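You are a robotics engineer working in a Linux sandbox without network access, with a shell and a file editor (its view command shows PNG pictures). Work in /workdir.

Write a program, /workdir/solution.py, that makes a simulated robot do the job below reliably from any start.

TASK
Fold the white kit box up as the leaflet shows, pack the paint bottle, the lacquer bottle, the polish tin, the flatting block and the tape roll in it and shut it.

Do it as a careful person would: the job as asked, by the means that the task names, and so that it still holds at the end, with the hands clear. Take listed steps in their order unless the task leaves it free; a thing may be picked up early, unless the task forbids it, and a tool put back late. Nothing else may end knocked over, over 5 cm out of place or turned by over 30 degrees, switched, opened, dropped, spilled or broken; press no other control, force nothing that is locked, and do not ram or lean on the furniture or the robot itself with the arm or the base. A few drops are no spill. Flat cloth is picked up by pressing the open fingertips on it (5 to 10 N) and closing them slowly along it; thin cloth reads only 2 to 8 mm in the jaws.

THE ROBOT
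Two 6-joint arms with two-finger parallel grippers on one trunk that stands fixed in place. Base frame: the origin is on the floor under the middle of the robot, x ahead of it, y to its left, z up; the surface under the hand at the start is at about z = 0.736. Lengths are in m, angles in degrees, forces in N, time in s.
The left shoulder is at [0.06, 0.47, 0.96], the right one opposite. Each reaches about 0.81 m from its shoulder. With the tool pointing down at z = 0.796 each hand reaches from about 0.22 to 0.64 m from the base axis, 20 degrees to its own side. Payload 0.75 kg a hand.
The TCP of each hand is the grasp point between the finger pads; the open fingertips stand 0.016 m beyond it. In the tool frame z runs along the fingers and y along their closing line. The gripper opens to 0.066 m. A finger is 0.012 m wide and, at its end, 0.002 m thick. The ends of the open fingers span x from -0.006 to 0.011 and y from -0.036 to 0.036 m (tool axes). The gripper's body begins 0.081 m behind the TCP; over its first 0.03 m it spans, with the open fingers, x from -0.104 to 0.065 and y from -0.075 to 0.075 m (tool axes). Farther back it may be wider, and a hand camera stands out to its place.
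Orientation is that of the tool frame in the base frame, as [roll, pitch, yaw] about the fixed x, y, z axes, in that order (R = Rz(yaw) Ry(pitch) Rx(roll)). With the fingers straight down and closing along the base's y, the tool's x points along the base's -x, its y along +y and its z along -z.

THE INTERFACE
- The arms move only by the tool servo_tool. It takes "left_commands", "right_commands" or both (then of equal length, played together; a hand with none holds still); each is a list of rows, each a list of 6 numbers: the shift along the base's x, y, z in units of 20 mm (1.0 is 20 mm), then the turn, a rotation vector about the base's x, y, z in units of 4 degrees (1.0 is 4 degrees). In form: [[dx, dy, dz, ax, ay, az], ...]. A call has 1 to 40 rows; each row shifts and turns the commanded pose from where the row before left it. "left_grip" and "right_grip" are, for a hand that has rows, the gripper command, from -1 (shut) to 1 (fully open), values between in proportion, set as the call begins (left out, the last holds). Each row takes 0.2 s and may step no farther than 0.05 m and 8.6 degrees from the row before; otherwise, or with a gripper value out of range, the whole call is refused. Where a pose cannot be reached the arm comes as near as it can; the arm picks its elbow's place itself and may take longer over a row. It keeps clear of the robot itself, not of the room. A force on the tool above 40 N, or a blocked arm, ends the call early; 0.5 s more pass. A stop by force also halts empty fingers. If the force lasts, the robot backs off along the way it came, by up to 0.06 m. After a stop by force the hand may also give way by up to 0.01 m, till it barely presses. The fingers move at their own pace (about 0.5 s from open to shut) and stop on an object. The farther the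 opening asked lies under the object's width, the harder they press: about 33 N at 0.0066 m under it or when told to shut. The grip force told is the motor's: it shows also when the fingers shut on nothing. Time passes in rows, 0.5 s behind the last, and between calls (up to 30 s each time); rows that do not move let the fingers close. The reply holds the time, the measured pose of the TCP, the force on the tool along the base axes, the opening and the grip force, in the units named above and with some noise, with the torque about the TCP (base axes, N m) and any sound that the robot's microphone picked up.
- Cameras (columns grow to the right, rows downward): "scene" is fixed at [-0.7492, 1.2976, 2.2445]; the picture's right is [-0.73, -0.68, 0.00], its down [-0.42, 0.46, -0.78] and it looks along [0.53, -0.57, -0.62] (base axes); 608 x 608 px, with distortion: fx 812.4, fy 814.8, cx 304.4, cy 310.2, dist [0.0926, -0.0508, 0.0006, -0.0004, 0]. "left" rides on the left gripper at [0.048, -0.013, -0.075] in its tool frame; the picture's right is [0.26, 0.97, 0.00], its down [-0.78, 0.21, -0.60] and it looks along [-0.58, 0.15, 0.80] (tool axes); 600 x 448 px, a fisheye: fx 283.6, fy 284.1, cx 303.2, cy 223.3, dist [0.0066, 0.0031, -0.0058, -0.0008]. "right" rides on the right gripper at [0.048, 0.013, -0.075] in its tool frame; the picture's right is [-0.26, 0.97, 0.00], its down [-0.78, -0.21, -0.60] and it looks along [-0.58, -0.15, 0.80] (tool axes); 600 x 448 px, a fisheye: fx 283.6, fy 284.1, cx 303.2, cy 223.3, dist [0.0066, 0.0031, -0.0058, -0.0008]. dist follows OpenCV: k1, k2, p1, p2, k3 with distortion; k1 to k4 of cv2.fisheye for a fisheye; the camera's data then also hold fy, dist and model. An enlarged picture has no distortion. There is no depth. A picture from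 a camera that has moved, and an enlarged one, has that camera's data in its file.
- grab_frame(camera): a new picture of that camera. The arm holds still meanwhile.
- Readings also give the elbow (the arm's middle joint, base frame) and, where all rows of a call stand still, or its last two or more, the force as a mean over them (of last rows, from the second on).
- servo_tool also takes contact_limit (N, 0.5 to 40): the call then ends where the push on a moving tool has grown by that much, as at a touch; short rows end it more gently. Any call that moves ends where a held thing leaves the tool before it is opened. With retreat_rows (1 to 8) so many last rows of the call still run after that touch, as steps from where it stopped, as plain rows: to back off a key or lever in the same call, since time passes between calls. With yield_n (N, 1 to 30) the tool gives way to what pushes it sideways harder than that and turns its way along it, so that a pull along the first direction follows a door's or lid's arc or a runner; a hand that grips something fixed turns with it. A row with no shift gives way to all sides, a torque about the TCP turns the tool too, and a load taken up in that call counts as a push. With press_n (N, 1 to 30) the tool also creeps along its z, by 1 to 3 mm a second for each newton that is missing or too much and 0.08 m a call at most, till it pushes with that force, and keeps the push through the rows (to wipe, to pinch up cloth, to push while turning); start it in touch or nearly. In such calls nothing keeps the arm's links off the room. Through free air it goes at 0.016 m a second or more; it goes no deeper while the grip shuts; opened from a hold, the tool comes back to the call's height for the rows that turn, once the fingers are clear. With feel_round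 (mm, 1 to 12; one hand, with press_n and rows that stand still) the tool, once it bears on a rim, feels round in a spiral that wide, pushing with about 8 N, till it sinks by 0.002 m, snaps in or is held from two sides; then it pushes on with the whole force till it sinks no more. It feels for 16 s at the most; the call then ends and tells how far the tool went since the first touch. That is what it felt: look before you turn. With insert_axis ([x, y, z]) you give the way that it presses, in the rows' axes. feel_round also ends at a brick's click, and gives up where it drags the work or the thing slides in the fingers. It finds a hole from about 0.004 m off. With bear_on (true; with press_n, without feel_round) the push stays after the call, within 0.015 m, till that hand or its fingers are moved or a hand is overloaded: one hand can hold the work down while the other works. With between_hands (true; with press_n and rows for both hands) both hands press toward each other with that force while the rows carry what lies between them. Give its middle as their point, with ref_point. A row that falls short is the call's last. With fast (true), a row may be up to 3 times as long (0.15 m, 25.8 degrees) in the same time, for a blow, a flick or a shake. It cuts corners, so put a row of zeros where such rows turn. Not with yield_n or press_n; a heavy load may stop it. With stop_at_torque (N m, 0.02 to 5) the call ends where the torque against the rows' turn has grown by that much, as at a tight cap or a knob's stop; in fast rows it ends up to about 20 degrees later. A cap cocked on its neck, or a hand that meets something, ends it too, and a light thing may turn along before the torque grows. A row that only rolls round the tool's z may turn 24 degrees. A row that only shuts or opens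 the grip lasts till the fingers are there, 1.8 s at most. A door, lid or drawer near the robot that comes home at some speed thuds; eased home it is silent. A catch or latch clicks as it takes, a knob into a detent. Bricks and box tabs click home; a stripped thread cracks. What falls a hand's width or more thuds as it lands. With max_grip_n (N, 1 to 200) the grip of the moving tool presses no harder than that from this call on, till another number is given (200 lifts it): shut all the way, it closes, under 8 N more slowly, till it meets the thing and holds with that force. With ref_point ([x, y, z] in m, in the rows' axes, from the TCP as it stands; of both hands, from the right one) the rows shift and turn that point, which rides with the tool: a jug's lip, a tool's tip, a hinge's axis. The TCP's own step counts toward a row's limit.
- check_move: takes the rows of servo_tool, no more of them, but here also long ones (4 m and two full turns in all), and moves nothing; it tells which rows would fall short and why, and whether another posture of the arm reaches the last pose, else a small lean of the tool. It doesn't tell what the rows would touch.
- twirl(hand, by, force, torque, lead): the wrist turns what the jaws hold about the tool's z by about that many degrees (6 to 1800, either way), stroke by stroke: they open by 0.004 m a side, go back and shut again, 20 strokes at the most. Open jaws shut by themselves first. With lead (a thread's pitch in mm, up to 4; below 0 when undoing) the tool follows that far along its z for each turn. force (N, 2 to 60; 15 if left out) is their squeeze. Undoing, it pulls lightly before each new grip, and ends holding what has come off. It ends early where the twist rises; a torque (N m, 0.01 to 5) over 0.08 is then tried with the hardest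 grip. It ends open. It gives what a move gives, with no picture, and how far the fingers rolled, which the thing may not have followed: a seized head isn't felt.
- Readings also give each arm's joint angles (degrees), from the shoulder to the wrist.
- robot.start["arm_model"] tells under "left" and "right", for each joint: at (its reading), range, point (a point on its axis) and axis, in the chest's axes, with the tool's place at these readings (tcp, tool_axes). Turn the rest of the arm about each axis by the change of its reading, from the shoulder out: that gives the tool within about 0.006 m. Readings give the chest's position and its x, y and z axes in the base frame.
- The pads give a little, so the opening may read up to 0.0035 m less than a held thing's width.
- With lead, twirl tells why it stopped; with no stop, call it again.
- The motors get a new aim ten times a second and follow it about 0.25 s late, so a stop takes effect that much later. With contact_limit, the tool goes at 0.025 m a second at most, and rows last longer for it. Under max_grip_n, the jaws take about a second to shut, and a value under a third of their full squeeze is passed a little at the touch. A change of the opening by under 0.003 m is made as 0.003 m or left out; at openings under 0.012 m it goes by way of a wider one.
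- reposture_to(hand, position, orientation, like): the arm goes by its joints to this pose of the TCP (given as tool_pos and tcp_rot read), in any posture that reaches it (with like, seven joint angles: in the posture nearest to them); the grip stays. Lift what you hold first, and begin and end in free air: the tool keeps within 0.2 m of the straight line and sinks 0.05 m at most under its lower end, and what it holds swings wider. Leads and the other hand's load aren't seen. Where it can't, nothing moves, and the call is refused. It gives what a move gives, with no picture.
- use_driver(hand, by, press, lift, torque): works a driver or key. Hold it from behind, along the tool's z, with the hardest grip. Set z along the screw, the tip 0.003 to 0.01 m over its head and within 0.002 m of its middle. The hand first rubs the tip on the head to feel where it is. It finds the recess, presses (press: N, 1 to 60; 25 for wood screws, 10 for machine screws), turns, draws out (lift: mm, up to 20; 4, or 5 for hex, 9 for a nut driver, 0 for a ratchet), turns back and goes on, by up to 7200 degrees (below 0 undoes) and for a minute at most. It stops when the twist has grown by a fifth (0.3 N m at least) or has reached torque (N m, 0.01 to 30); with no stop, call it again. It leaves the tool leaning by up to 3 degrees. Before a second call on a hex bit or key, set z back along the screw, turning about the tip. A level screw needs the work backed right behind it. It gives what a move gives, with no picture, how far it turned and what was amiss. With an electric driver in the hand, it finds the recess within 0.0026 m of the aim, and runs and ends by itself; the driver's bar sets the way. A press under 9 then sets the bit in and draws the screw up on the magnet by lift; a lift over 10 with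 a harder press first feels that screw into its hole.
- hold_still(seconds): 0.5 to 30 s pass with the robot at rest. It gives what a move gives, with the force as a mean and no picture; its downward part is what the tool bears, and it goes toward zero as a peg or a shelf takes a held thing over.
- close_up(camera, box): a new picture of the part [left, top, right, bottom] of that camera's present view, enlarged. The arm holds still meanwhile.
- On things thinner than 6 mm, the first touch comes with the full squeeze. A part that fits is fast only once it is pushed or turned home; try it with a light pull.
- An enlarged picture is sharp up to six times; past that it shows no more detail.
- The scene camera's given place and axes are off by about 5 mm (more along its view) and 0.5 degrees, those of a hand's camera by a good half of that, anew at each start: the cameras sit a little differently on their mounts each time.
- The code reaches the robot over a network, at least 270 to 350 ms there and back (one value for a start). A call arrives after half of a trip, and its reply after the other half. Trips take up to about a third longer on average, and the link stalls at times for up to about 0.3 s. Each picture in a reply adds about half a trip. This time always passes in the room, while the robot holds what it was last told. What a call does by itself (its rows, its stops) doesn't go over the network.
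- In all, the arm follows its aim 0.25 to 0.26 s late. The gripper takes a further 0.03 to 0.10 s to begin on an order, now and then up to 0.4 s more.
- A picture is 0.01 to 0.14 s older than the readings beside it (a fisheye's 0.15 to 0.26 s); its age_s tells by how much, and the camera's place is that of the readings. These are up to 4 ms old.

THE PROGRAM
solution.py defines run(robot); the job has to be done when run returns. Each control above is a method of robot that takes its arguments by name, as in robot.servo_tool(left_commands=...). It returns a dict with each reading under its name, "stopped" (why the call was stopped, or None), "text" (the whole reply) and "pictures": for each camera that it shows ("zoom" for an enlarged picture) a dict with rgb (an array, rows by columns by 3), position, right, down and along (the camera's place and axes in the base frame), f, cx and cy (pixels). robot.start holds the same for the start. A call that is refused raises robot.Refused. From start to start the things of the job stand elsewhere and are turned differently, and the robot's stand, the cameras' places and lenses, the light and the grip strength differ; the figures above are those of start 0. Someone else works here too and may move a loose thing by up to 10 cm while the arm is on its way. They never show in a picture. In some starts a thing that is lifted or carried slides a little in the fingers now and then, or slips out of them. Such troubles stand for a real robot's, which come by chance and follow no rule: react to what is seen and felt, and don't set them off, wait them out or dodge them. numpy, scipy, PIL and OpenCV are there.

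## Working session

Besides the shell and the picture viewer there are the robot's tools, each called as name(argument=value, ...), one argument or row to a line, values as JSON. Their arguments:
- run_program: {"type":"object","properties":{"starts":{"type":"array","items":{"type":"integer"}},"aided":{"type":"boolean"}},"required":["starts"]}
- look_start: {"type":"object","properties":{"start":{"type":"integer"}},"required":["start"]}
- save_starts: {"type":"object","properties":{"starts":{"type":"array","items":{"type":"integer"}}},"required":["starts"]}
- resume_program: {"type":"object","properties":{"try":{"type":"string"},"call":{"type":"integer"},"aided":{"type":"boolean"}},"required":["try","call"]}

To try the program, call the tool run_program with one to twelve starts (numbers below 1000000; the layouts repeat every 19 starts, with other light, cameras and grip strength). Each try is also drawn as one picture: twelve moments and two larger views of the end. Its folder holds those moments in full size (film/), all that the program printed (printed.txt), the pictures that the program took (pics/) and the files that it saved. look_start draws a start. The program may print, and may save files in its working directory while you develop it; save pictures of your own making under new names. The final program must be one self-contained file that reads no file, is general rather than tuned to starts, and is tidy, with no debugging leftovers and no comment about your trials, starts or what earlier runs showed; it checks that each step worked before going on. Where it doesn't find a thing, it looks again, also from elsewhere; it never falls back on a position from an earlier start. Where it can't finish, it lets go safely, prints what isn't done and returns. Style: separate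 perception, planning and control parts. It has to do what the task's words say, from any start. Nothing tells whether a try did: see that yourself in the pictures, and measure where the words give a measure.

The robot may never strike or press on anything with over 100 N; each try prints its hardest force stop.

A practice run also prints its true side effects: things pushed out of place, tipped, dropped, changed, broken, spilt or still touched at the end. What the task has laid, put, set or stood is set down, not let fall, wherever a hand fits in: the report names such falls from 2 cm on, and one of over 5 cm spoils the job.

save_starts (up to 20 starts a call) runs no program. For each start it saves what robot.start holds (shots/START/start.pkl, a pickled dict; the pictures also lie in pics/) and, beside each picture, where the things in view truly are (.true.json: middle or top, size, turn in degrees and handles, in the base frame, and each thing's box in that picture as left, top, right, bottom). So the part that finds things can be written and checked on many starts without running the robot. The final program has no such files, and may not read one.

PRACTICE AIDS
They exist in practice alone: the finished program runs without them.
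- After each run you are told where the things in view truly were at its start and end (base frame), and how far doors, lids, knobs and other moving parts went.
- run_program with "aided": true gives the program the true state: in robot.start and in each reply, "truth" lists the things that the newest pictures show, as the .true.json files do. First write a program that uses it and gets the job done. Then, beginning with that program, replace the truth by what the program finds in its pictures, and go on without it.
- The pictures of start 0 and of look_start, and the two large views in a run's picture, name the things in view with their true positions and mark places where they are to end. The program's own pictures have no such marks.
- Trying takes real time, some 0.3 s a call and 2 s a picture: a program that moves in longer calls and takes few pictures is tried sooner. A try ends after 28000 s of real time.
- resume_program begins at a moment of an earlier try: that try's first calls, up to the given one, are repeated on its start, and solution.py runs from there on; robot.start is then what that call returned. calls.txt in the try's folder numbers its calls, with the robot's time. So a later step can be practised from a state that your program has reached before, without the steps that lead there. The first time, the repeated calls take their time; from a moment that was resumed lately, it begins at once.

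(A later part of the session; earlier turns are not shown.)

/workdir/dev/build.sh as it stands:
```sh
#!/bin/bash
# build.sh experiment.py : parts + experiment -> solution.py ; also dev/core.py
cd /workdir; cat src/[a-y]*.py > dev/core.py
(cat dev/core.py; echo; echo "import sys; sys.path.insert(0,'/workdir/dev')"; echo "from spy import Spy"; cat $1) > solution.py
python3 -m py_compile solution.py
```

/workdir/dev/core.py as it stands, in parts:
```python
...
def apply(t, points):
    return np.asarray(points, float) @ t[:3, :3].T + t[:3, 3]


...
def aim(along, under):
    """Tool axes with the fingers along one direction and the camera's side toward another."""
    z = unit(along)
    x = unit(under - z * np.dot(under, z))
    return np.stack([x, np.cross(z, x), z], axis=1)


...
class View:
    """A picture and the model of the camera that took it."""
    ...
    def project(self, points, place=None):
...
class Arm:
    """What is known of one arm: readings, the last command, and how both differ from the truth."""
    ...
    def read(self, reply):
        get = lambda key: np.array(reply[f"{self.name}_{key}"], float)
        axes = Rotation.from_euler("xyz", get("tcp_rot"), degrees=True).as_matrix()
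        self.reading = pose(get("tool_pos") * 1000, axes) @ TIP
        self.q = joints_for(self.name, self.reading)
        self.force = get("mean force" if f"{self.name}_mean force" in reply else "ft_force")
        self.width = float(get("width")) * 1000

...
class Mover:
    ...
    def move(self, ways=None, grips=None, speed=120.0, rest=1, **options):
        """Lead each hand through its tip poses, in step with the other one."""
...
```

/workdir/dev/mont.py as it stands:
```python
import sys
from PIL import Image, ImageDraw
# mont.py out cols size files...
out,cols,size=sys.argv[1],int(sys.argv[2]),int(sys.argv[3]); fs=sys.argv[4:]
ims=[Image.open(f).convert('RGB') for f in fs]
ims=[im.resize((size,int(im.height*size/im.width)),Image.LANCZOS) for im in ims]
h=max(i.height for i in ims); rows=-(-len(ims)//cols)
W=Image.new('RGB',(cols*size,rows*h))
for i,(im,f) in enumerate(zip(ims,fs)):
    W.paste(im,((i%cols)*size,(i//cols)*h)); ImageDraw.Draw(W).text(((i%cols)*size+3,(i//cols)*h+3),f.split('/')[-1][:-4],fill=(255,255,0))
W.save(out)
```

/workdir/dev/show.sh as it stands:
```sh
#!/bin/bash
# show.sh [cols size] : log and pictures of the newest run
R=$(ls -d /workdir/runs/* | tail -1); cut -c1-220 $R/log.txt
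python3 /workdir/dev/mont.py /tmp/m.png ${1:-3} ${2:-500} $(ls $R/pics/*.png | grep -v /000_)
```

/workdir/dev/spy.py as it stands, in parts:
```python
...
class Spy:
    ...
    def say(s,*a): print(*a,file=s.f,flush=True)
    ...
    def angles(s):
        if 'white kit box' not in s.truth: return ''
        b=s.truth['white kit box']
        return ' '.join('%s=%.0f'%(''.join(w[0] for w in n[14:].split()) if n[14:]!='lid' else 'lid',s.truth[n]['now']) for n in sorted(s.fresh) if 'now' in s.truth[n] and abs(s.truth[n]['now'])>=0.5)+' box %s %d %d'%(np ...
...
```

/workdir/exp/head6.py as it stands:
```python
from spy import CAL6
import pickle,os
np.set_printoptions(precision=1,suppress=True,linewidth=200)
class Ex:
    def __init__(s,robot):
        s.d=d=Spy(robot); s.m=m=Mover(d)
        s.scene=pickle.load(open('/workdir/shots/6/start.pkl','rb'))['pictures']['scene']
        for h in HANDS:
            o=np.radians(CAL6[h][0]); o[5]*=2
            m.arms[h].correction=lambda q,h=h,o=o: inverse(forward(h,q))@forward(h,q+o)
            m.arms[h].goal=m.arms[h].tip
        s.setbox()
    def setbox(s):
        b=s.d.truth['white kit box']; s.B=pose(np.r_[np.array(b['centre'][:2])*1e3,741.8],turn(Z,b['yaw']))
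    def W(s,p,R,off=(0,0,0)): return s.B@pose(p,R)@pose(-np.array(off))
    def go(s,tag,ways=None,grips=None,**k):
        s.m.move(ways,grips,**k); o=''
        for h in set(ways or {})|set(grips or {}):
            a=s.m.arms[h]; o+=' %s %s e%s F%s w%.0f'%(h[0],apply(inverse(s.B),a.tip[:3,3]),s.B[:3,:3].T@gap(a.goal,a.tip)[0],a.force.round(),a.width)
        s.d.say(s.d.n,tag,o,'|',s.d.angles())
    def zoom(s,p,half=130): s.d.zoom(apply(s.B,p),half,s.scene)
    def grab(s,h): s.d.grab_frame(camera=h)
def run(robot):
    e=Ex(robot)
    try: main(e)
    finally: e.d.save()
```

View /tmp/m.png

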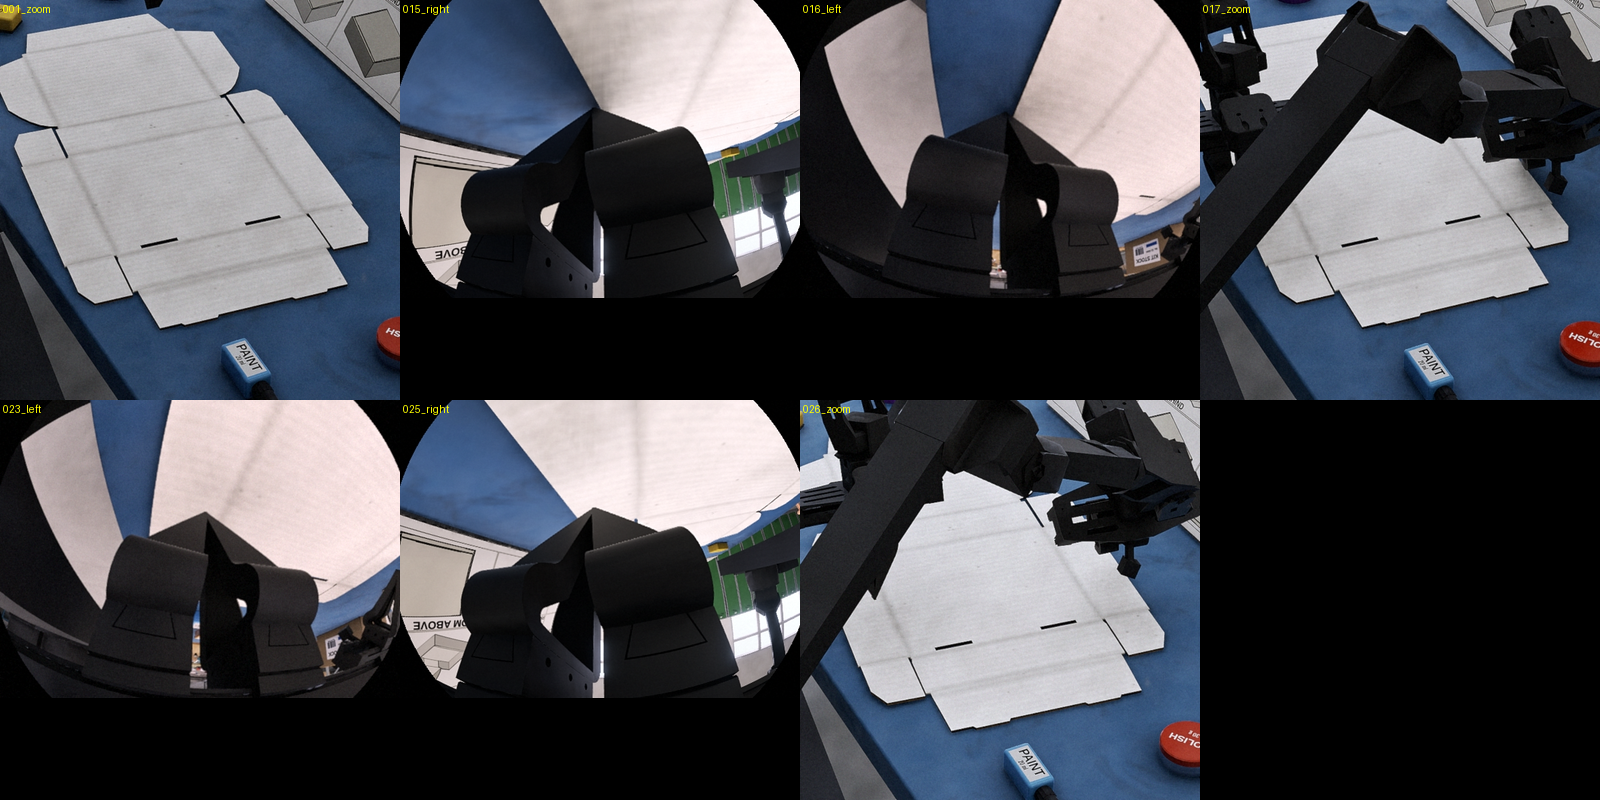

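```bash
cd /workdir && python3 - <<'EOF'
s=open('exp/head6.py').read()
s=s.replace("    def grab(s,h)","""    def tipzoom(s,h,y=0,half=50):
        v=View(s.d.start['pictures'][h]); a=Arm(h,s.d.start); c=v.project(apply(a.reading,[0,y,0]))
        s.d.close_up(camera=h,box=[int(c[0]-half),int(c[1]-half),int(c[0]+half),int(c[1]+half)])
    def grab(s,h)""")
open('exp/head6.py','w').write(s)
EOF
cat exp/head6.py - > exp/e3.py <<'EOF'
def main(e):
    W=e.W; L,R='left','right'; A=e.m.arms
    e.zoom([0,-120,0],120)
    RL=aim([0.2,-0.4,-1],Y)
    p=np.radians(38)
    RR=aim([0,np.cos(p),-np.sin(p)],X); s=-np.sign(RR[2,1])
    P=lambda v,z: W([20,v,z],RR,(0,s*33,0))
    e.go('up',{L:W([20,20,60],RL),R:P(-205,100)},{L:0,R:66})
    e.go('d',{L:W([20,20,8],RL),R:P(-205,10)})
    A[L].loaded=A[R].loaded=True
    e.go('press',{L:W([20,20,-8],RL),R:P(-205,-5)},speed=40); e.tipzoom(R,s*33)
    for v in (-195,-188,-180,-170,-160):
        e.go('in',{R:P(v,-5)},speed=30); e.tipzoom(R,s*33)
    e.zoom([0,-120,0],120)
    for z in (3,8,14,20):
        e.go('lift',{R:P(-160,z)},speed=30); e.tipzoom(R,s*33)
    e.zoom([0,-120,0],120)
    if e.d.truth.get('white kit box front wall',{'now':9})['now']<2: return
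    for v in (-130,-170,-110,-160,-90,-150,-70,-140): e.go('fold',{R:P(v,30)},speed=40)
    for i in range(3): e.d.hold_still(seconds=5); e.d.say(e.d.angles())
EOF
dev/build.sh exp/e3.py; python3 dev/dry.py 6 v | cut -c1-150 | head
```

```text
!! right [ 18.   3. 132.  83.  37. 174.] 309 [ 410. -235.  868.]
1 up  l [20. 20. 60.] e[ 0.  0. -0.] F[45. 42. 41.] w66 r [  20.  -184.7  126. ] e[-0.  0.  0.] F[ 19.  57. 142.] w66 |  box [390, -50, 742] 0 0
1 d  l [20. 20.  8.] e[ 0.  0. -0.] F[50. 36. 42.] w66 r [  20.  -184.7   36. ] e[-0.  0.  0.] F[ 33.  53. 125.] w66 |  box [390, -50, 742] 0 0
1 press  l [20. 20. -8.] e[ 0.  0. -0.] F[52. 34. 42.] w66 r [  20.  -184.7   21. ] e[-0.  0.  0.] F[ 36.  52. 122.] w66 |  box [390, -50, 742] 0 0
2 in  r [  20.  -174.7   21. ] e[-0.  0.  0.] F[ 36.  52. 122.] w66 |  box [390, -50, 742] 0 0
3 in  r [  20.  -167.7   21. ] e[-0.  0.  0.] F[ 36.  51. 123.] w66 |  box [390, -50, 742] 0 0
4 in  r [  20.  -159.7   21. ] e[-0.  0.  0.] F[ 36.  51. 123.] w66 |  box [390, -50, 742] 0 0
5 in  r [  20.  -149.7   21. ] e[-0.  0.  0.] F[ 37.  50. 124.] w66 |  box [390, -50, 742] 0 0
6 in  r [  20.  -139.7   21. ] e[-0.  0.  0.] F[ 37.  49. 125.] w66 |  box [390, -50, 742] 0 0
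8 lift  r [  20.  -139.7   29. ] e[-0.  0.  0.] F[ 36.  50. 126.] w66 |  box [390, -50, 742] 0 0
```

```bash
cd /workdir && sed -i 's/-np.sin(p)\],X)/-np.sin(p)],-X)/' exp/e3.py && dev/build.sh exp/e3.py; python3 dev/dry.py 6
```

```text
(no output)
```

run_program(
  starts=[6],
  aided=true,
)

```text
start 6: the program crashed; ended at 10 s after 6 calls; force stops 1, the hardest at 40 N; side effects: kit box is still touched; picture: runs/014_start6/film.png
truly, at the start (base frame, m): white kit box middle [0.39, -0.05, 0.742], turned 0.0 degrees; paint bottle middle [0.35, -0.336, 0.751], turned -85.0 degrees; white kit box inside top [0.39, -0.049, 0.743], turned 0.0 degrees; lacquer bottle middle [0.384, -0.455, 0.751], turned -91.0 degrees; polish tin middle [0.49, -0.34, 0.75], turned 131.0 degrees; flatting block middle [0.283, 0.336, 0.75], turned -37.0 degrees; tape roll middle [0.444, 0.369, 0.749], turned 100.0 degrees; white kit box back wall middle [0.39, 0.062, 0.742], turned to -0.0 degrees (shut 90.0, open 0.0); white kit box left back ear middle [0.268, 0.062, 0.742], turned to 0.0 degrees (shut 90.0, open 0.0); white kit box lid middle [0.39, 0.169, 0.742], turned to 0.0 degrees (shut 90.0, open 0.0); white kit box left lid wing middle [0.279, 0.172, 0.742], turned to 0.0 degrees (shut 90.0, open 0.0); white kit box left side middle [0.268, -0.05, 0.742], turned to 0.0 degrees (shut 90.0, open 0.0); white kit box right back ear middle [0.512, 0.061, 0.742], turned to 0.0 degrees (shut 90.0, open 0.0); white kit box right lid wing middle [0.502, 0.172, 0.742], turned to 0.0 degrees (shut 90.0, open 0.0); white kit box left front ear middle [0.268, -0.163, 0.742], turned to -0.0 degrees (shut 90.0, open 0.0); white kit box right side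 middle [0.512, -0.05, 0.742], turned to 0.0 degrees (shut 90.0, open 0.0)
truly, at the end (base frame, m): white kit box middle [0.393, -0.054, 0.742], turned 0.0 degrees; paint bottle middle [0.35, -0.336, 0.751], turned -85.0 degrees; white kit box inside top [0.393, -0.053, 0.743], turned 0.0 degrees; lacquer bottle middle [0.384, -0.455, 0.751], turned -91.0 degrees; polish tin middle [0.49, -0.34, 0.75], turned 131.0 degrees; flatting block middle [0.283, 0.336, 0.75], turned -37.0 degrees; tape roll middle [0.444, 0.369, 0.749], turned 100.0 degrees; white kit box inner wall middle [0.393, -0.224, 0.742], turned to -0.0 degrees (shut 90.0, open 0.0); white kit box wall top middle [0.393, -0.195, 0.742], turned to -0.0 degrees (shut 90.0, open 0.0); white kit box front wall middle [0.393, -0.166, 0.742], turned to 0.0 degrees (shut 90.0, open 0.0); white kit box back wall middle [0.393, 0.058, 0.742], turned to 0.0 degrees (shut 90.0, open 0.0); white kit box right side middle [0.515, -0.054, 0.742], turned to 0.0 degrees (shut 90.0, open 0.0); white kit box right front ear middle [0.515, -0.167, 0.742], turned to 0.0 degrees (shut 90.0, open 0.0); white kit box right back ear middle [0.515, 0.058, 0.742], turned to 0.0 degrees (shut 90.0, open 0.0); white kit box left side middle [0.271, -0.054, 0.742], turned to 0.0 degrees (shut 90.0, open 0.0); white kit box left back ear middle [0.271, 0.057, 0.742], turned to 0.0 degrees (shut 90.0, open 0.0)
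truly, parts that move: white kit box back wall turns from 90 (shut) to 0 (open) degrees: -0 at the start, -0 to -0 on the way, 0 at the end; white kit box left back ear turns from 90 (shut) to 0 (open) degrees: 0 at the start, 0 to 0 on the way, 0 at the end; white kit box lid turns from 90 (shut) to 0 (open) degrees: 0 at the start, 0 to 0 on the way, 0 at the end; white kit box left lid wing turns from 90 (shut) to 0 (open) degrees: 0 at the start, 0 to 0 on the way, 0 at the end; white kit box left side turns from 90 (shut) to 0 (open) degrees: 0 at the start, 0 to 0 on the way, 0 at the end; white kit box right back ear turns from 90 (shut) to 0 (open) degrees: 0 at the start, 0 to 0 on the way, 0 at the end; white kit box right lid wing turns from 90 (shut) to 0 (open) degrees: 0 at the start, 0 to 0 on the way, 0 at the end; white kit box left front ear turns from 90 (shut) to 0 (open) degrees: -0 at the start, -0 to -0 on the way, 0 at the end
Traceback (most recent call last):
  File "solution.py", line 411, in run
    try: main(e)
         ~~~~^^^
  File "solution.py", line 425, in main
    e.go('in',{R:P(v,-5)},speed=30); e.tipzoom(R,s*33)
    ~~~~^^^^^^^^^^^^^^^^^^^^^^^^^^^
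  File "solution.py", line 400, in go
    s.m.move(ways,grips,**k); o=''
    ~~~~~~~~^^^^^^^^^^^^^^^^
  File "solution.py", line 353, in move
    raise Stopped(reply["stopped"])
<run_path>.Stopped: stopped in row 3 (right hand): the force on the tool passed its limit at 40 N (the readings are from after the stop); the commanded pose is now the measured one
```

```bash
cd /workdir && dev/show.sh 5 320
```

```text
2 up  l [18.7 18.5 59. ] e[-1.3 -1.5 -1. ] F[-11.  13.   3.] w0 r [  18.5 -184.6  123.4] e[-1.5  0.1 -2.6] F[-10.   0.   2.] w66 |  box [390, -50, 742] 0 0
3 d  l [21.4 19.4  9.7] e[ 1.4 -0.6  1.7] F[0. 1. 4.] w0 r [  17.7 -185.9   34.3] e[-2.3 -1.3 -1.7] F[-9. -2.  6.] w66 |  box [390, -50, 742] 0 0
4 press  l [23.4 16.3  2.6] e[ 3.4 -3.7 10.6] F[-9. 14. 11.] w0 r [  19.2 -185.9   25.6] e[-0.8 -1.2  4.6] F[-17. -11.  23.] w65 |  box [393, -54, 742] 0 0
   # 6 stopped in row 3 (right hand): the force on the tool passed its limit at 40 N (the readings are from after the stop); the commanded pose is now the measured one ['stops so far: 1, the hardest at 40 N', 'stopped in
```

View /tmp/m.png

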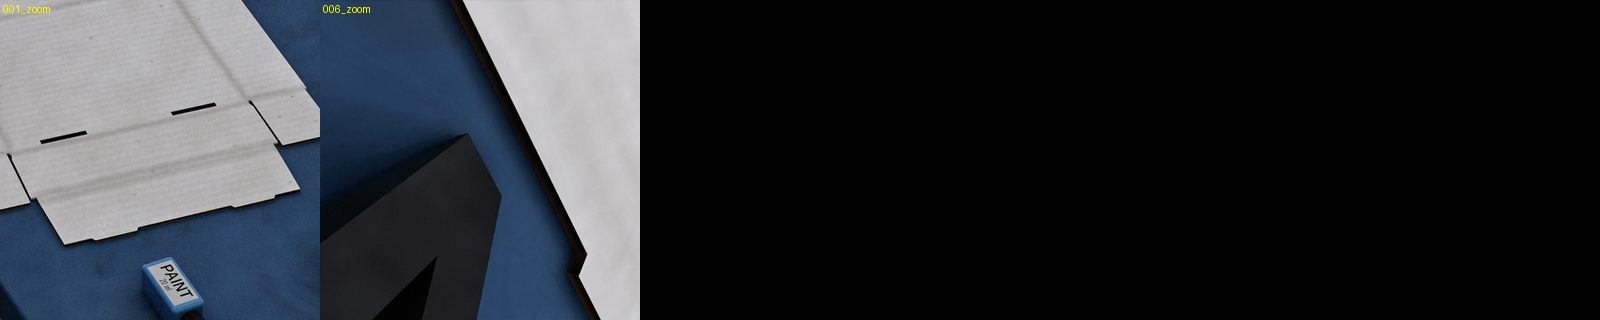

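```bash
cd /workdir && python3 - <<'EOF'
for f in ('exp/head6.py','exp/e3.py'):
    s=open(f).read()
    s=s.replace("""        s.m.move(ways,grips,**k); o=''
""","""        o=''
        try: s.m.move(ways,grips,**k)
        except Stopped: o='STOP'
""").replace("P(-205,-5)","P(-205,-1)").replace("P(v,-5)","P(v,-1)")
    open(f,'w').write(s)
EOF
dev/build.sh exp/e3.py
```

```text
(no output)
```

run_program(
  starts=[6],
  aided=true,
)

```text
start 6: the program ran to its end; ended at 27 s after 25 calls; force stops 0; side effects: kit box is still touched; picture: runs/015_start6/film.png
truly, at the start (base frame, m): white kit box middle [0.39, -0.05, 0.742], turned 0.0 degrees; paint bottle middle [0.35, -0.336, 0.751], turned -85.0 degrees; white kit box inside top [0.39, -0.049, 0.743], turned 0.0 degrees; lacquer bottle middle [0.384, -0.455, 0.751], turned -91.0 degrees; polish tin middle [0.49, -0.34, 0.75], turned 131.0 degrees; flatting block middle [0.283, 0.336, 0.75], turned -37.0 degrees; tape roll middle [0.444, 0.369, 0.749], turned 100.0 degrees; white kit box back wall middle [0.39, 0.062, 0.742], turned to -0.0 degrees (shut 90.0, open 0.0); white kit box left back ear middle [0.268, 0.062, 0.742], turned to 0.0 degrees (shut 90.0, open 0.0); white kit box lid middle [0.39, 0.169, 0.742], turned to 0.0 degrees (shut 90.0, open 0.0); white kit box left lid wing middle [0.279, 0.172, 0.742], turned to 0.0 degrees (shut 90.0, open 0.0); white kit box left side middle [0.268, -0.05, 0.742], turned to 0.0 degrees (shut 90.0, open 0.0); white kit box right back ear middle [0.512, 0.061, 0.742], turned to 0.0 degrees (shut 90.0, open 0.0); white kit box right lid wing middle [0.502, 0.172, 0.742], turned to 0.0 degrees (shut 90.0, open 0.0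); white kit box left front ear middle [0.268, -0.163, 0.742], turned to -0.0 degrees (shut 90.0, open 0.0); white kit box right side middle [0.512, -0.05, 0.742], turned to 0.0 degrees (shut 90.0, open 0.0)
truly, at the end (base frame, m): white kit box middle [0.396, -0.025, 0.742], turned -1.0 degrees; paint bottle middle [0.35, -0.336, 0.751], turned -85.0 degrees; white kit box inside top [0.396, -0.023, 0.743], turned -1.0 degrees; lacquer bottle middle [0.384, -0.455, 0.751], turned -91.0 degrees; polish tin middle [0.49, -0.34, 0.75], turned 131.0 degrees; flatting block middle [0.283, 0.336, 0.75], turned -37.0 degrees; tape roll middle [0.444, 0.369, 0.749], turned 100.0 degrees; white kit box inner wall middle [0.394, -0.194, 0.743], turned to 1.1 degrees (shut 90.0, open 0.0); white kit box wall top middle [0.395, -0.166, 0.742], turned to 1.0 degrees (shut 90.0, open 0.0); white kit box front wall middle [0.395, -0.137, 0.742], turned to 0.3 degrees (shut 90.0, open 0.0); white kit box right side middle [0.518, -0.026, 0.742], turned to 0.0 degrees (shut 90.0, open 0.0); white kit box back wall middle [0.397, 0.088, 0.742], turned to 0.0 degrees (shut 90.0, open 0.0); white kit box right front ear middle [0.517, -0.138, 0.742], turned to 0.0 degrees (shut 90.0, open 0.0); white kit box left side middle [0.274, -0.023, 0.742], turned to 0.0 degrees (shut 90.0, open 0.0); white kit box right back ear middle [0.519, 0.086, 0.742], turned to 0.0 degrees (shut 90.0, open 0.0); white kit box left front ear middle [0.273, -0.136, 0.742], turned to 0.0 degrees (shut 90.0, open 0.0)
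truly, parts that move: white kit box back wall turns from 90 (shut) to 0 (open) degrees: -0 at the start, -0 to -0 on the way, 0 at the end; white kit box left back ear turns from 90 (shut) to 0 (open) degrees: 0 at the start, 0 to 0 on the way, 0 at the end; white kit box lid turns from 90 (shut) to 0 (open) degrees: 0 at the start, 0 to 0 on the way, 0 at the end; white kit box left lid wing turns from 90 (shut) to 0 (open) degrees: 0 at the start, 0 to 0 on the way, 0 at the end; white kit box left side turns from 90 (shut) to 0 (open) degrees: 0 at the start, 0 to 0 on the way, 0 at the end; white kit box right back ear turns from 90 (shut) to 0 (open) degrees: 0 at the start, 0 to 0 on the way, 0 at the end; white kit box right lid wing turns from 90 (shut) to 0 (open) degrees: 0 at the start, 0 to 0 on the way, 0 at the end; white kit box left front ear turns from 90 (shut) to 0 (open) degrees: -0 at the start, -0 to -0 on the way, 0 at the end
```

```bash
cd /workdir && dev/show.sh 5 320
```

```text
2 up  r [  18.3 -185.1  123.3] e[-1.7 -0.4 -2.7] F[-10.   0.   2.] w66 l [19.2 19.1 59. ] e[-0.8 -0.9 -1. ] F[-10.  11.   3.] w0 |  box [390, -50, 742] 0 0
3 d  r [  17.1 -185.2   34.7] e[-2.9 -0.5 -1.3] F[-9. -2.  6.] w66 l [19.  21.8  5.9] e[-1.   1.8 -2.1] F[-7.  9.  4.] w0 |  box [390, -50, 742] 0 0
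4 press  r [  18.5 -185.    26. ] e[-1.5 -0.4  1. ] F[-10.  -6.  13.] w66 l [23.9 15.7  2.8] e[ 3.9 -4.3 10.8] F[-7. 11. 10.] w0 |  box [393, -54, 742] 0 0
6 in  r [  22.7 -181.1   26.2] e[ 2.7 -6.4  1.2] F[-11. -13.  14.] w66 |  box [393, -54, 742] 0 0
8 in  r [  26.3 -177.    26.4] e[ 6.3 -9.3  1.4] F[ -8. -14.  13.] w66 |  box [393, -53, 742] 0 0
10 in  r [  28.2 -171.5   26.4] e[  8.2 -11.8   1.4] F[ -9. -18.  16.] w66 |  box [394, -48, 742] 0 0
12 in  r [  30.  -163.4   26.5] e[ 10.  -13.7   1.5] F[ -8. -19.  16.] w66 |  box [395, -40, 742] 0 0
14 in  r [  31.  -154.    26.5] e[ 11.  -14.4   1.5] F[ -9. -16.  13.] w66 |  box [396, -30, 742] 0 0
17 lift  r [  26.8 -149.8   26.3] e[  6.8 -10.1  -2.7] F[10. -8. -9.] w66 |  box [396, -26, 742] 0 0
19 lift  r [  25.7 -148.3   30.6] e[ 5.7 -8.6 -3.4] F[ 11.  -7. -10.] w66 | fw=2 iw=1 wt=1 box [396, -25, 742] 0 0
21 lift  r [  19.7 -139.9   39. ] e[-0.3 -0.3 -1. ] F[  9.   3. -10.] w66 | iw=1 wt=1 box [396, -25, 742] -1 0
23 lift  r [  20.6 -139.3   45.9] e[ 0.6  0.3 -0.1] F[  9.   4. -10.] w66 | iw=1 wt=1 box [396, -25, 742] -1 0
```

View /tmp/m.png

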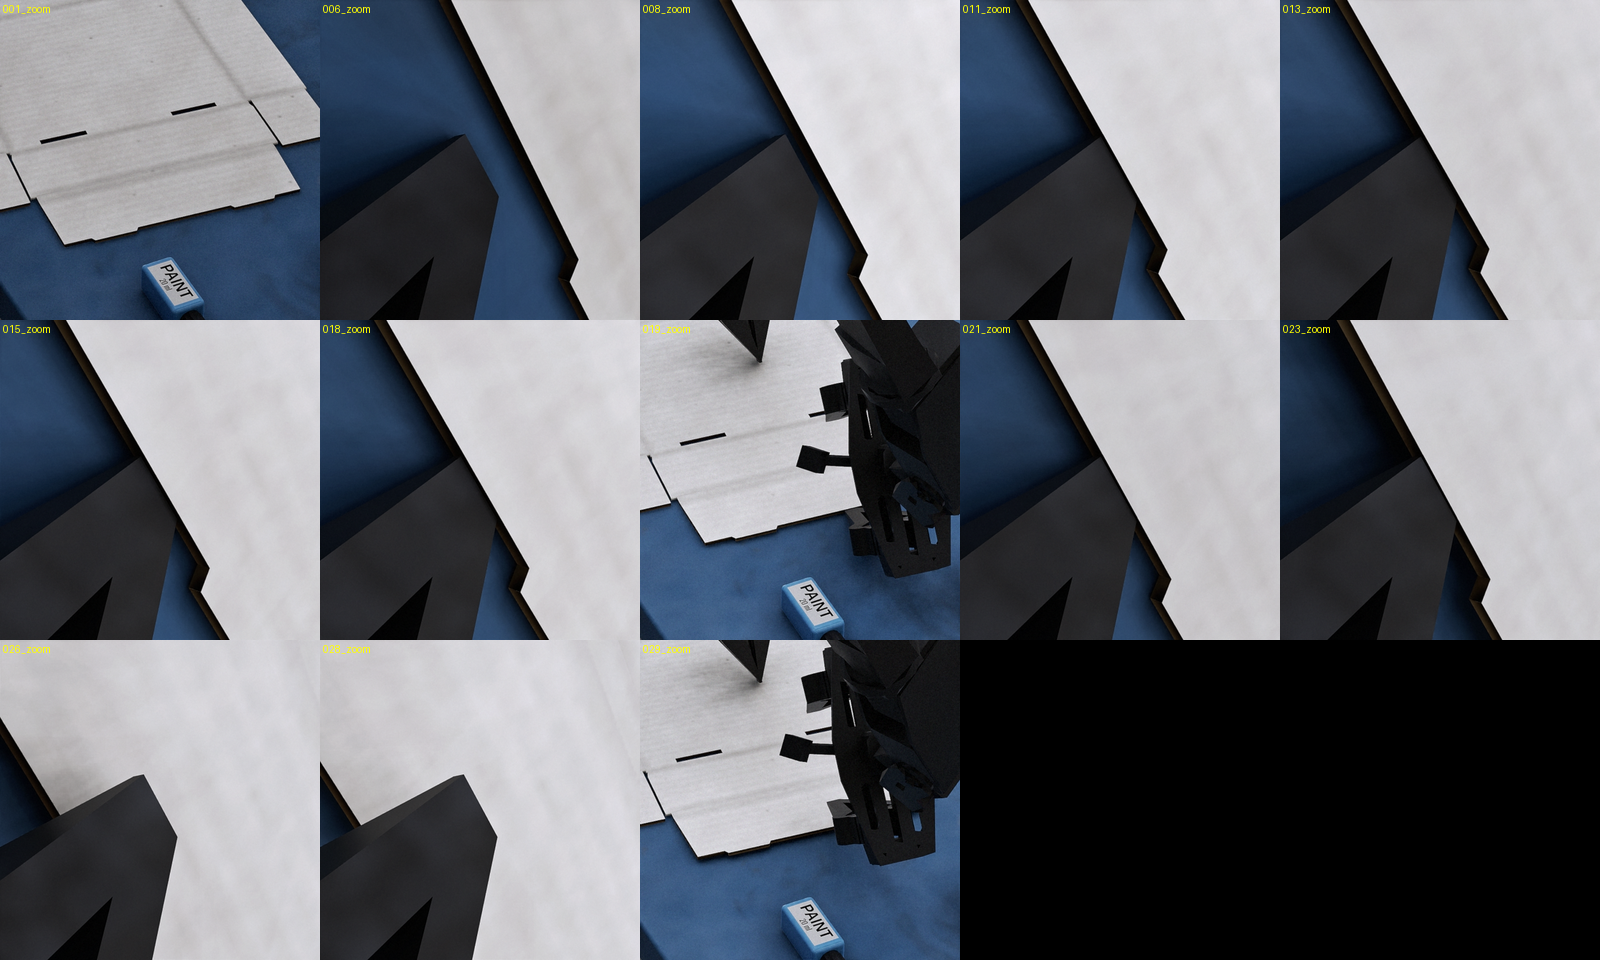

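```bash
cd /workdir && python3 - <<'EOF'
import pickle
L=pickle.load(open('runs/015_start6/log.pkl','rb'))
for l in L:
    if l['call']=='servo_tool': print(l['reply']['left_tool_pos'],l['reply']['left_ft_force'])
EOF
cat exp/head6.py - > exp/e4.py <<'EOF'
def main(e):
    W=e.W; L,R='left','right'; A=e.m.arms
    e.zoom([60,-60,0],150)
    RL=aim([0.25,-0.5,-1],Y)
    RR=aim([0,0.55,-1],-Y)
    P=lambda u,z,v=-60: W([u+2,v,z],RR,(6,0,0))
    e.go('up',{L:W([30,40,60],RL),R:P(158,100)},{L:0,R:0})
    e.go('d',{L:W([30,40,8],RL),R:P(158,10)})
    A[L].loaded=A[R].loaded=True
    e.go('press',{L:W([24,47,-18],RL),R:P(156,-4)},speed=40); e.tipzoom(R)
    e.go('in',{R:P(141,-4)},speed=30); e.tipzoom(R)
    arc=lambda a,r: P(96.5+r*np.cos(np.radians(a)),r*np.sin(np.radians(a))+4)
    e.go('flick',{R:[P(132,-4),arc(30,36),arc(60,38),P(90,50)]},speed=150); e.tipzoom(R)
    e.zoom([60,-60,0],150)
    if e.d.truth['white kit box right side']['now']<10: return
    e.go('round',{R:[P(100,70),P(165,70),P(165,2),P(135,2)]})
    for u in (120,150,108,145,98,140,85,130,70,130): e.go('fold',{R:P(u,26)},speed=40)
    e.grab(L); e.grab(R); e.zoom([60,-60,0],150)
    for i in range(3): e.d.hold_still(seconds=5); e.d.say(e.d.angles())
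EOF
dev/build.sh exp/e4.py; python3 dev/dry.py 6 v | cut -c1-150 | head
```

```text
[0.4116, -0.0205, 0.8202] [-10.0, 11.3, 3.4]
[0.4125, -0.0177, 0.7673] [-6.8, 9.2, 4.5]
[0.4176, -0.0232, 0.764] [-7.1, 11.4, 10.4]
[0.4177, -0.0233, 0.764] [-7.5, 9.9, 11.1]
[0.4181, -0.0231, 0.7641] [-7.6, 11.2, 10.1]
[0.4193, -0.0222, 0.764] [-5.8, 11.2, 11.4]
[0.4203, -0.0215, 0.7642] [-7.9, 13.1, 12.6]
[0.4214, -0.021, 0.7642] [-4.3, 8.8, 8.6]
[0.4213, -0.0211, 0.7641] [-4.4, 11.9, 12.9]
[0.4213, -0.0211, 0.764] [-5.4, 10.7, 11.2]
[0.4213, -0.0212, 0.764] [-5.8, 9.8, 11.0]
[0.4213, -0.0213, 0.764] [-5.9, 9.7, 10.2]
1 up  r [160.  -54.7 102.9] e[-0.  0. -0.] F[ 49.  64. -72.] w66 l [30. 40. 60.] e[ 0.  0. -0.] F[40. 31. 49.] w66 |  box [390, -50, 742] 0 0
1 d  r [160.  -54.7  12.9] e[-0.  0. -0.] F[ 57.  55. -78.] w66 l [30. 40.  8.] e[ 0.  0. -0.] F[46. 26. 52.] w66 |  box [390, -50, 742] 0 0
1 press  r [158.  -54.7  -1.1] e[-0.  0. -0.] F[ 58.  54. -79.] w66 l [ 24.  47. -18.] e[-0.  0. -0.] F[48. 21. 55.] w66 |  box [390, -50, 742] 0 0
2 in  r [143.  -54.7  -1.1] e[-0.  0. -0.] F[ 55.  51. -80.] w66 |  box [390, -50, 742] 0 0
3 flick  r [ 92.  -54.7  52.9] e[-0.  0. -0.] F[ 41.  48. -79.] w66 |  box [390, -50, 742] 0 0
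```

run_program(
  starts=[6],
  aided=true,
)

```text
start 6: the program ran to its end; ended at 14 s after 10 calls; force stops 0; side effects: kit box is still touched; picture: runs/016_start6/film.png
truly, at the start (base frame, m): white kit box middle [0.39, -0.05, 0.742], turned 0.0 degrees; paint bottle middle [0.35, -0.336, 0.751], turned -85.0 degrees; white kit box inside top [0.39, -0.049, 0.743], turned 0.0 degrees; lacquer bottle middle [0.384, -0.455, 0.751], turned -91.0 degrees; polish tin middle [0.49, -0.34, 0.75], turned 131.0 degrees; flatting block middle [0.283, 0.336, 0.75], turned -37.0 degrees; tape roll middle [0.444, 0.369, 0.749], turned 100.0 degrees; white kit box back wall middle [0.39, 0.062, 0.742], turned to -0.0 degrees (shut 90.0, open 0.0); white kit box left back ear middle [0.268, 0.062, 0.742], turned to 0.0 degrees (shut 90.0, open 0.0); white kit box lid middle [0.39, 0.169, 0.742], turned to 0.0 degrees (shut 90.0, open 0.0); white kit box left lid wing middle [0.279, 0.172, 0.742], turned to 0.0 degrees (shut 90.0, open 0.0); white kit box left side middle [0.268, -0.05, 0.742], turned to 0.0 degrees (shut 90.0, open 0.0); white kit box right back ear middle [0.512, 0.061, 0.742], turned to 0.0 degrees (shut 90.0, open 0.0); white kit box right lid wing middle [0.502, 0.172, 0.742], turned to 0.0 degrees (shut 90.0, open 0.0); white kit box left front ear middle [0.268, -0.163, 0.742], turned to -0.0 degrees (shut 90.0, open 0.0); white kit box right side middle [0.512, -0.05, 0.742], turned to 0.0 degrees (shut 90.0, open 0.0)
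truly, at the end (base frame, m): white kit box middle [0.388, -0.053, 0.742], turned -2.0 degrees; paint bottle middle [0.35, -0.336, 0.751], turned -85.0 degrees; white kit box inside top [0.388, -0.052, 0.743], turned -2.0 degrees; lacquer bottle middle [0.384, -0.455, 0.751], turned -91.0 degrees; polish tin middle [0.49, -0.34, 0.75], turned 131.0 degrees; flatting block middle [0.283, 0.336, 0.75], turned -37.0 degrees; tape roll middle [0.444, 0.369, 0.749], turned 100.0 degrees; white kit box back wall middle [0.393, 0.059, 0.742], turned to 0.0 degrees (shut 90.0, open 0.0); white kit box right side middle [0.51, -0.058, 0.742], turned to 0.8 degrees (shut 90.0, open 0.0); white kit box right front ear middle [0.506, -0.17, 0.742], turned to 0.0 degrees (shut 90.0, open 0.0); white kit box right back ear middle [0.514, 0.054, 0.742], turned to 0.1 degrees (shut 90.0, open 0.0); white kit box front wall middle [0.384, -0.166, 0.742], turned to 0.0 degrees (shut 90.0, open 0.0); white kit box wall top middle [0.383, -0.195, 0.742], turned to 0.0 degrees (shut 90.0, open 0.0); white kit box left side middle [0.266, -0.049, 0.742], turned to 0.0 degrees (shut 90.0, open 0.0); white kit box left back ear middle [0.271, 0.063, 0.742], turned to 0.0 degrees (shut 90.0, open 0.0); white kit box inner wall middle [0.382, -0.223, 0.742], turned to 0.0 degrees (shut 90.0, open 0.0)
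truly, parts that move: white kit box back wall turns from 90 (shut) to 0 (open) degrees: -0 at the start, -0 to -0 on the way, 0 at the end; white kit box left back ear turns from 90 (shut) to 0 (open) degrees: 0 at the start, 0 to 0 on the way, 0 at the end; white kit box lid turns from 90 (shut) to 0 (open) degrees: 0 at the start, 0 to 0 on the way, -0 at the end; white kit box left lid wing turns from 90 (shut) to 0 (open) degrees: 0 at the start, 0 to 0 on the way, 0 at the end; white kit box left side turns from 90 (shut) to 0 (open) degrees: 0 at the start, 0 to 0 on the way, 0 at the end; white kit box right back ear turns from 90 (shut) to 0 (open) degrees: 0 at the start, 0 to 0.1 on the way, 0.1 at the end; white kit box right lid wing turns from 90 (shut) to 0 (open) degrees: 0 at the start, 0 to 0 on the way, 0 at the end; white kit box left front ear turns from 90 (shut) to 0 (open) degrees: -0 at the start, -0 to -0 on the way, -0 at the end
```

```bash
cd /workdir && dev/show.sh 4 400
```

```text
2 up  r [158.3 -54.1 102.6] e[-1.7  0.7 -0.3] F[-20.  -9.  -1.] w0 l [28. 40. 59.] e[-2. -0. -1.] F[-10.  10.   4.] w0 |  box [390, -50, 742] 0 0
3 d  r [160.2 -54.5  13.8] e[0.2 0.2 0.9] F[-1. -1.  4.] w0 l [30.6 40.8  7.4] e[ 0.6  0.8 -0.6] F[-8. 11.  5.] w0 |  box [390, -50, 742] 0 0
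4 press  r [158.2 -55.8   1.2] e[ 0.2 -1.   2.3] F[-2. -3.  9.] w0 l [31.3 37.9  2.9] e[ 7.3 -9.1 20.9] F[ 2.  0. 19.] w0 |  box [392, -53, 742] 0 0
6 in  r [150.5 -57.7   2.1] e[ 7.5 -3.   3.3] F[24.  9. -6.] w0 |  box [392, -53, 742] 0 0
8 flick  r [ 93.4 -55.2  49.7] e[ 1.4 -0.4 -3.2] F[16.  8. -5.] w0 | rs=1 box [388, -53, 742] -2 0
```

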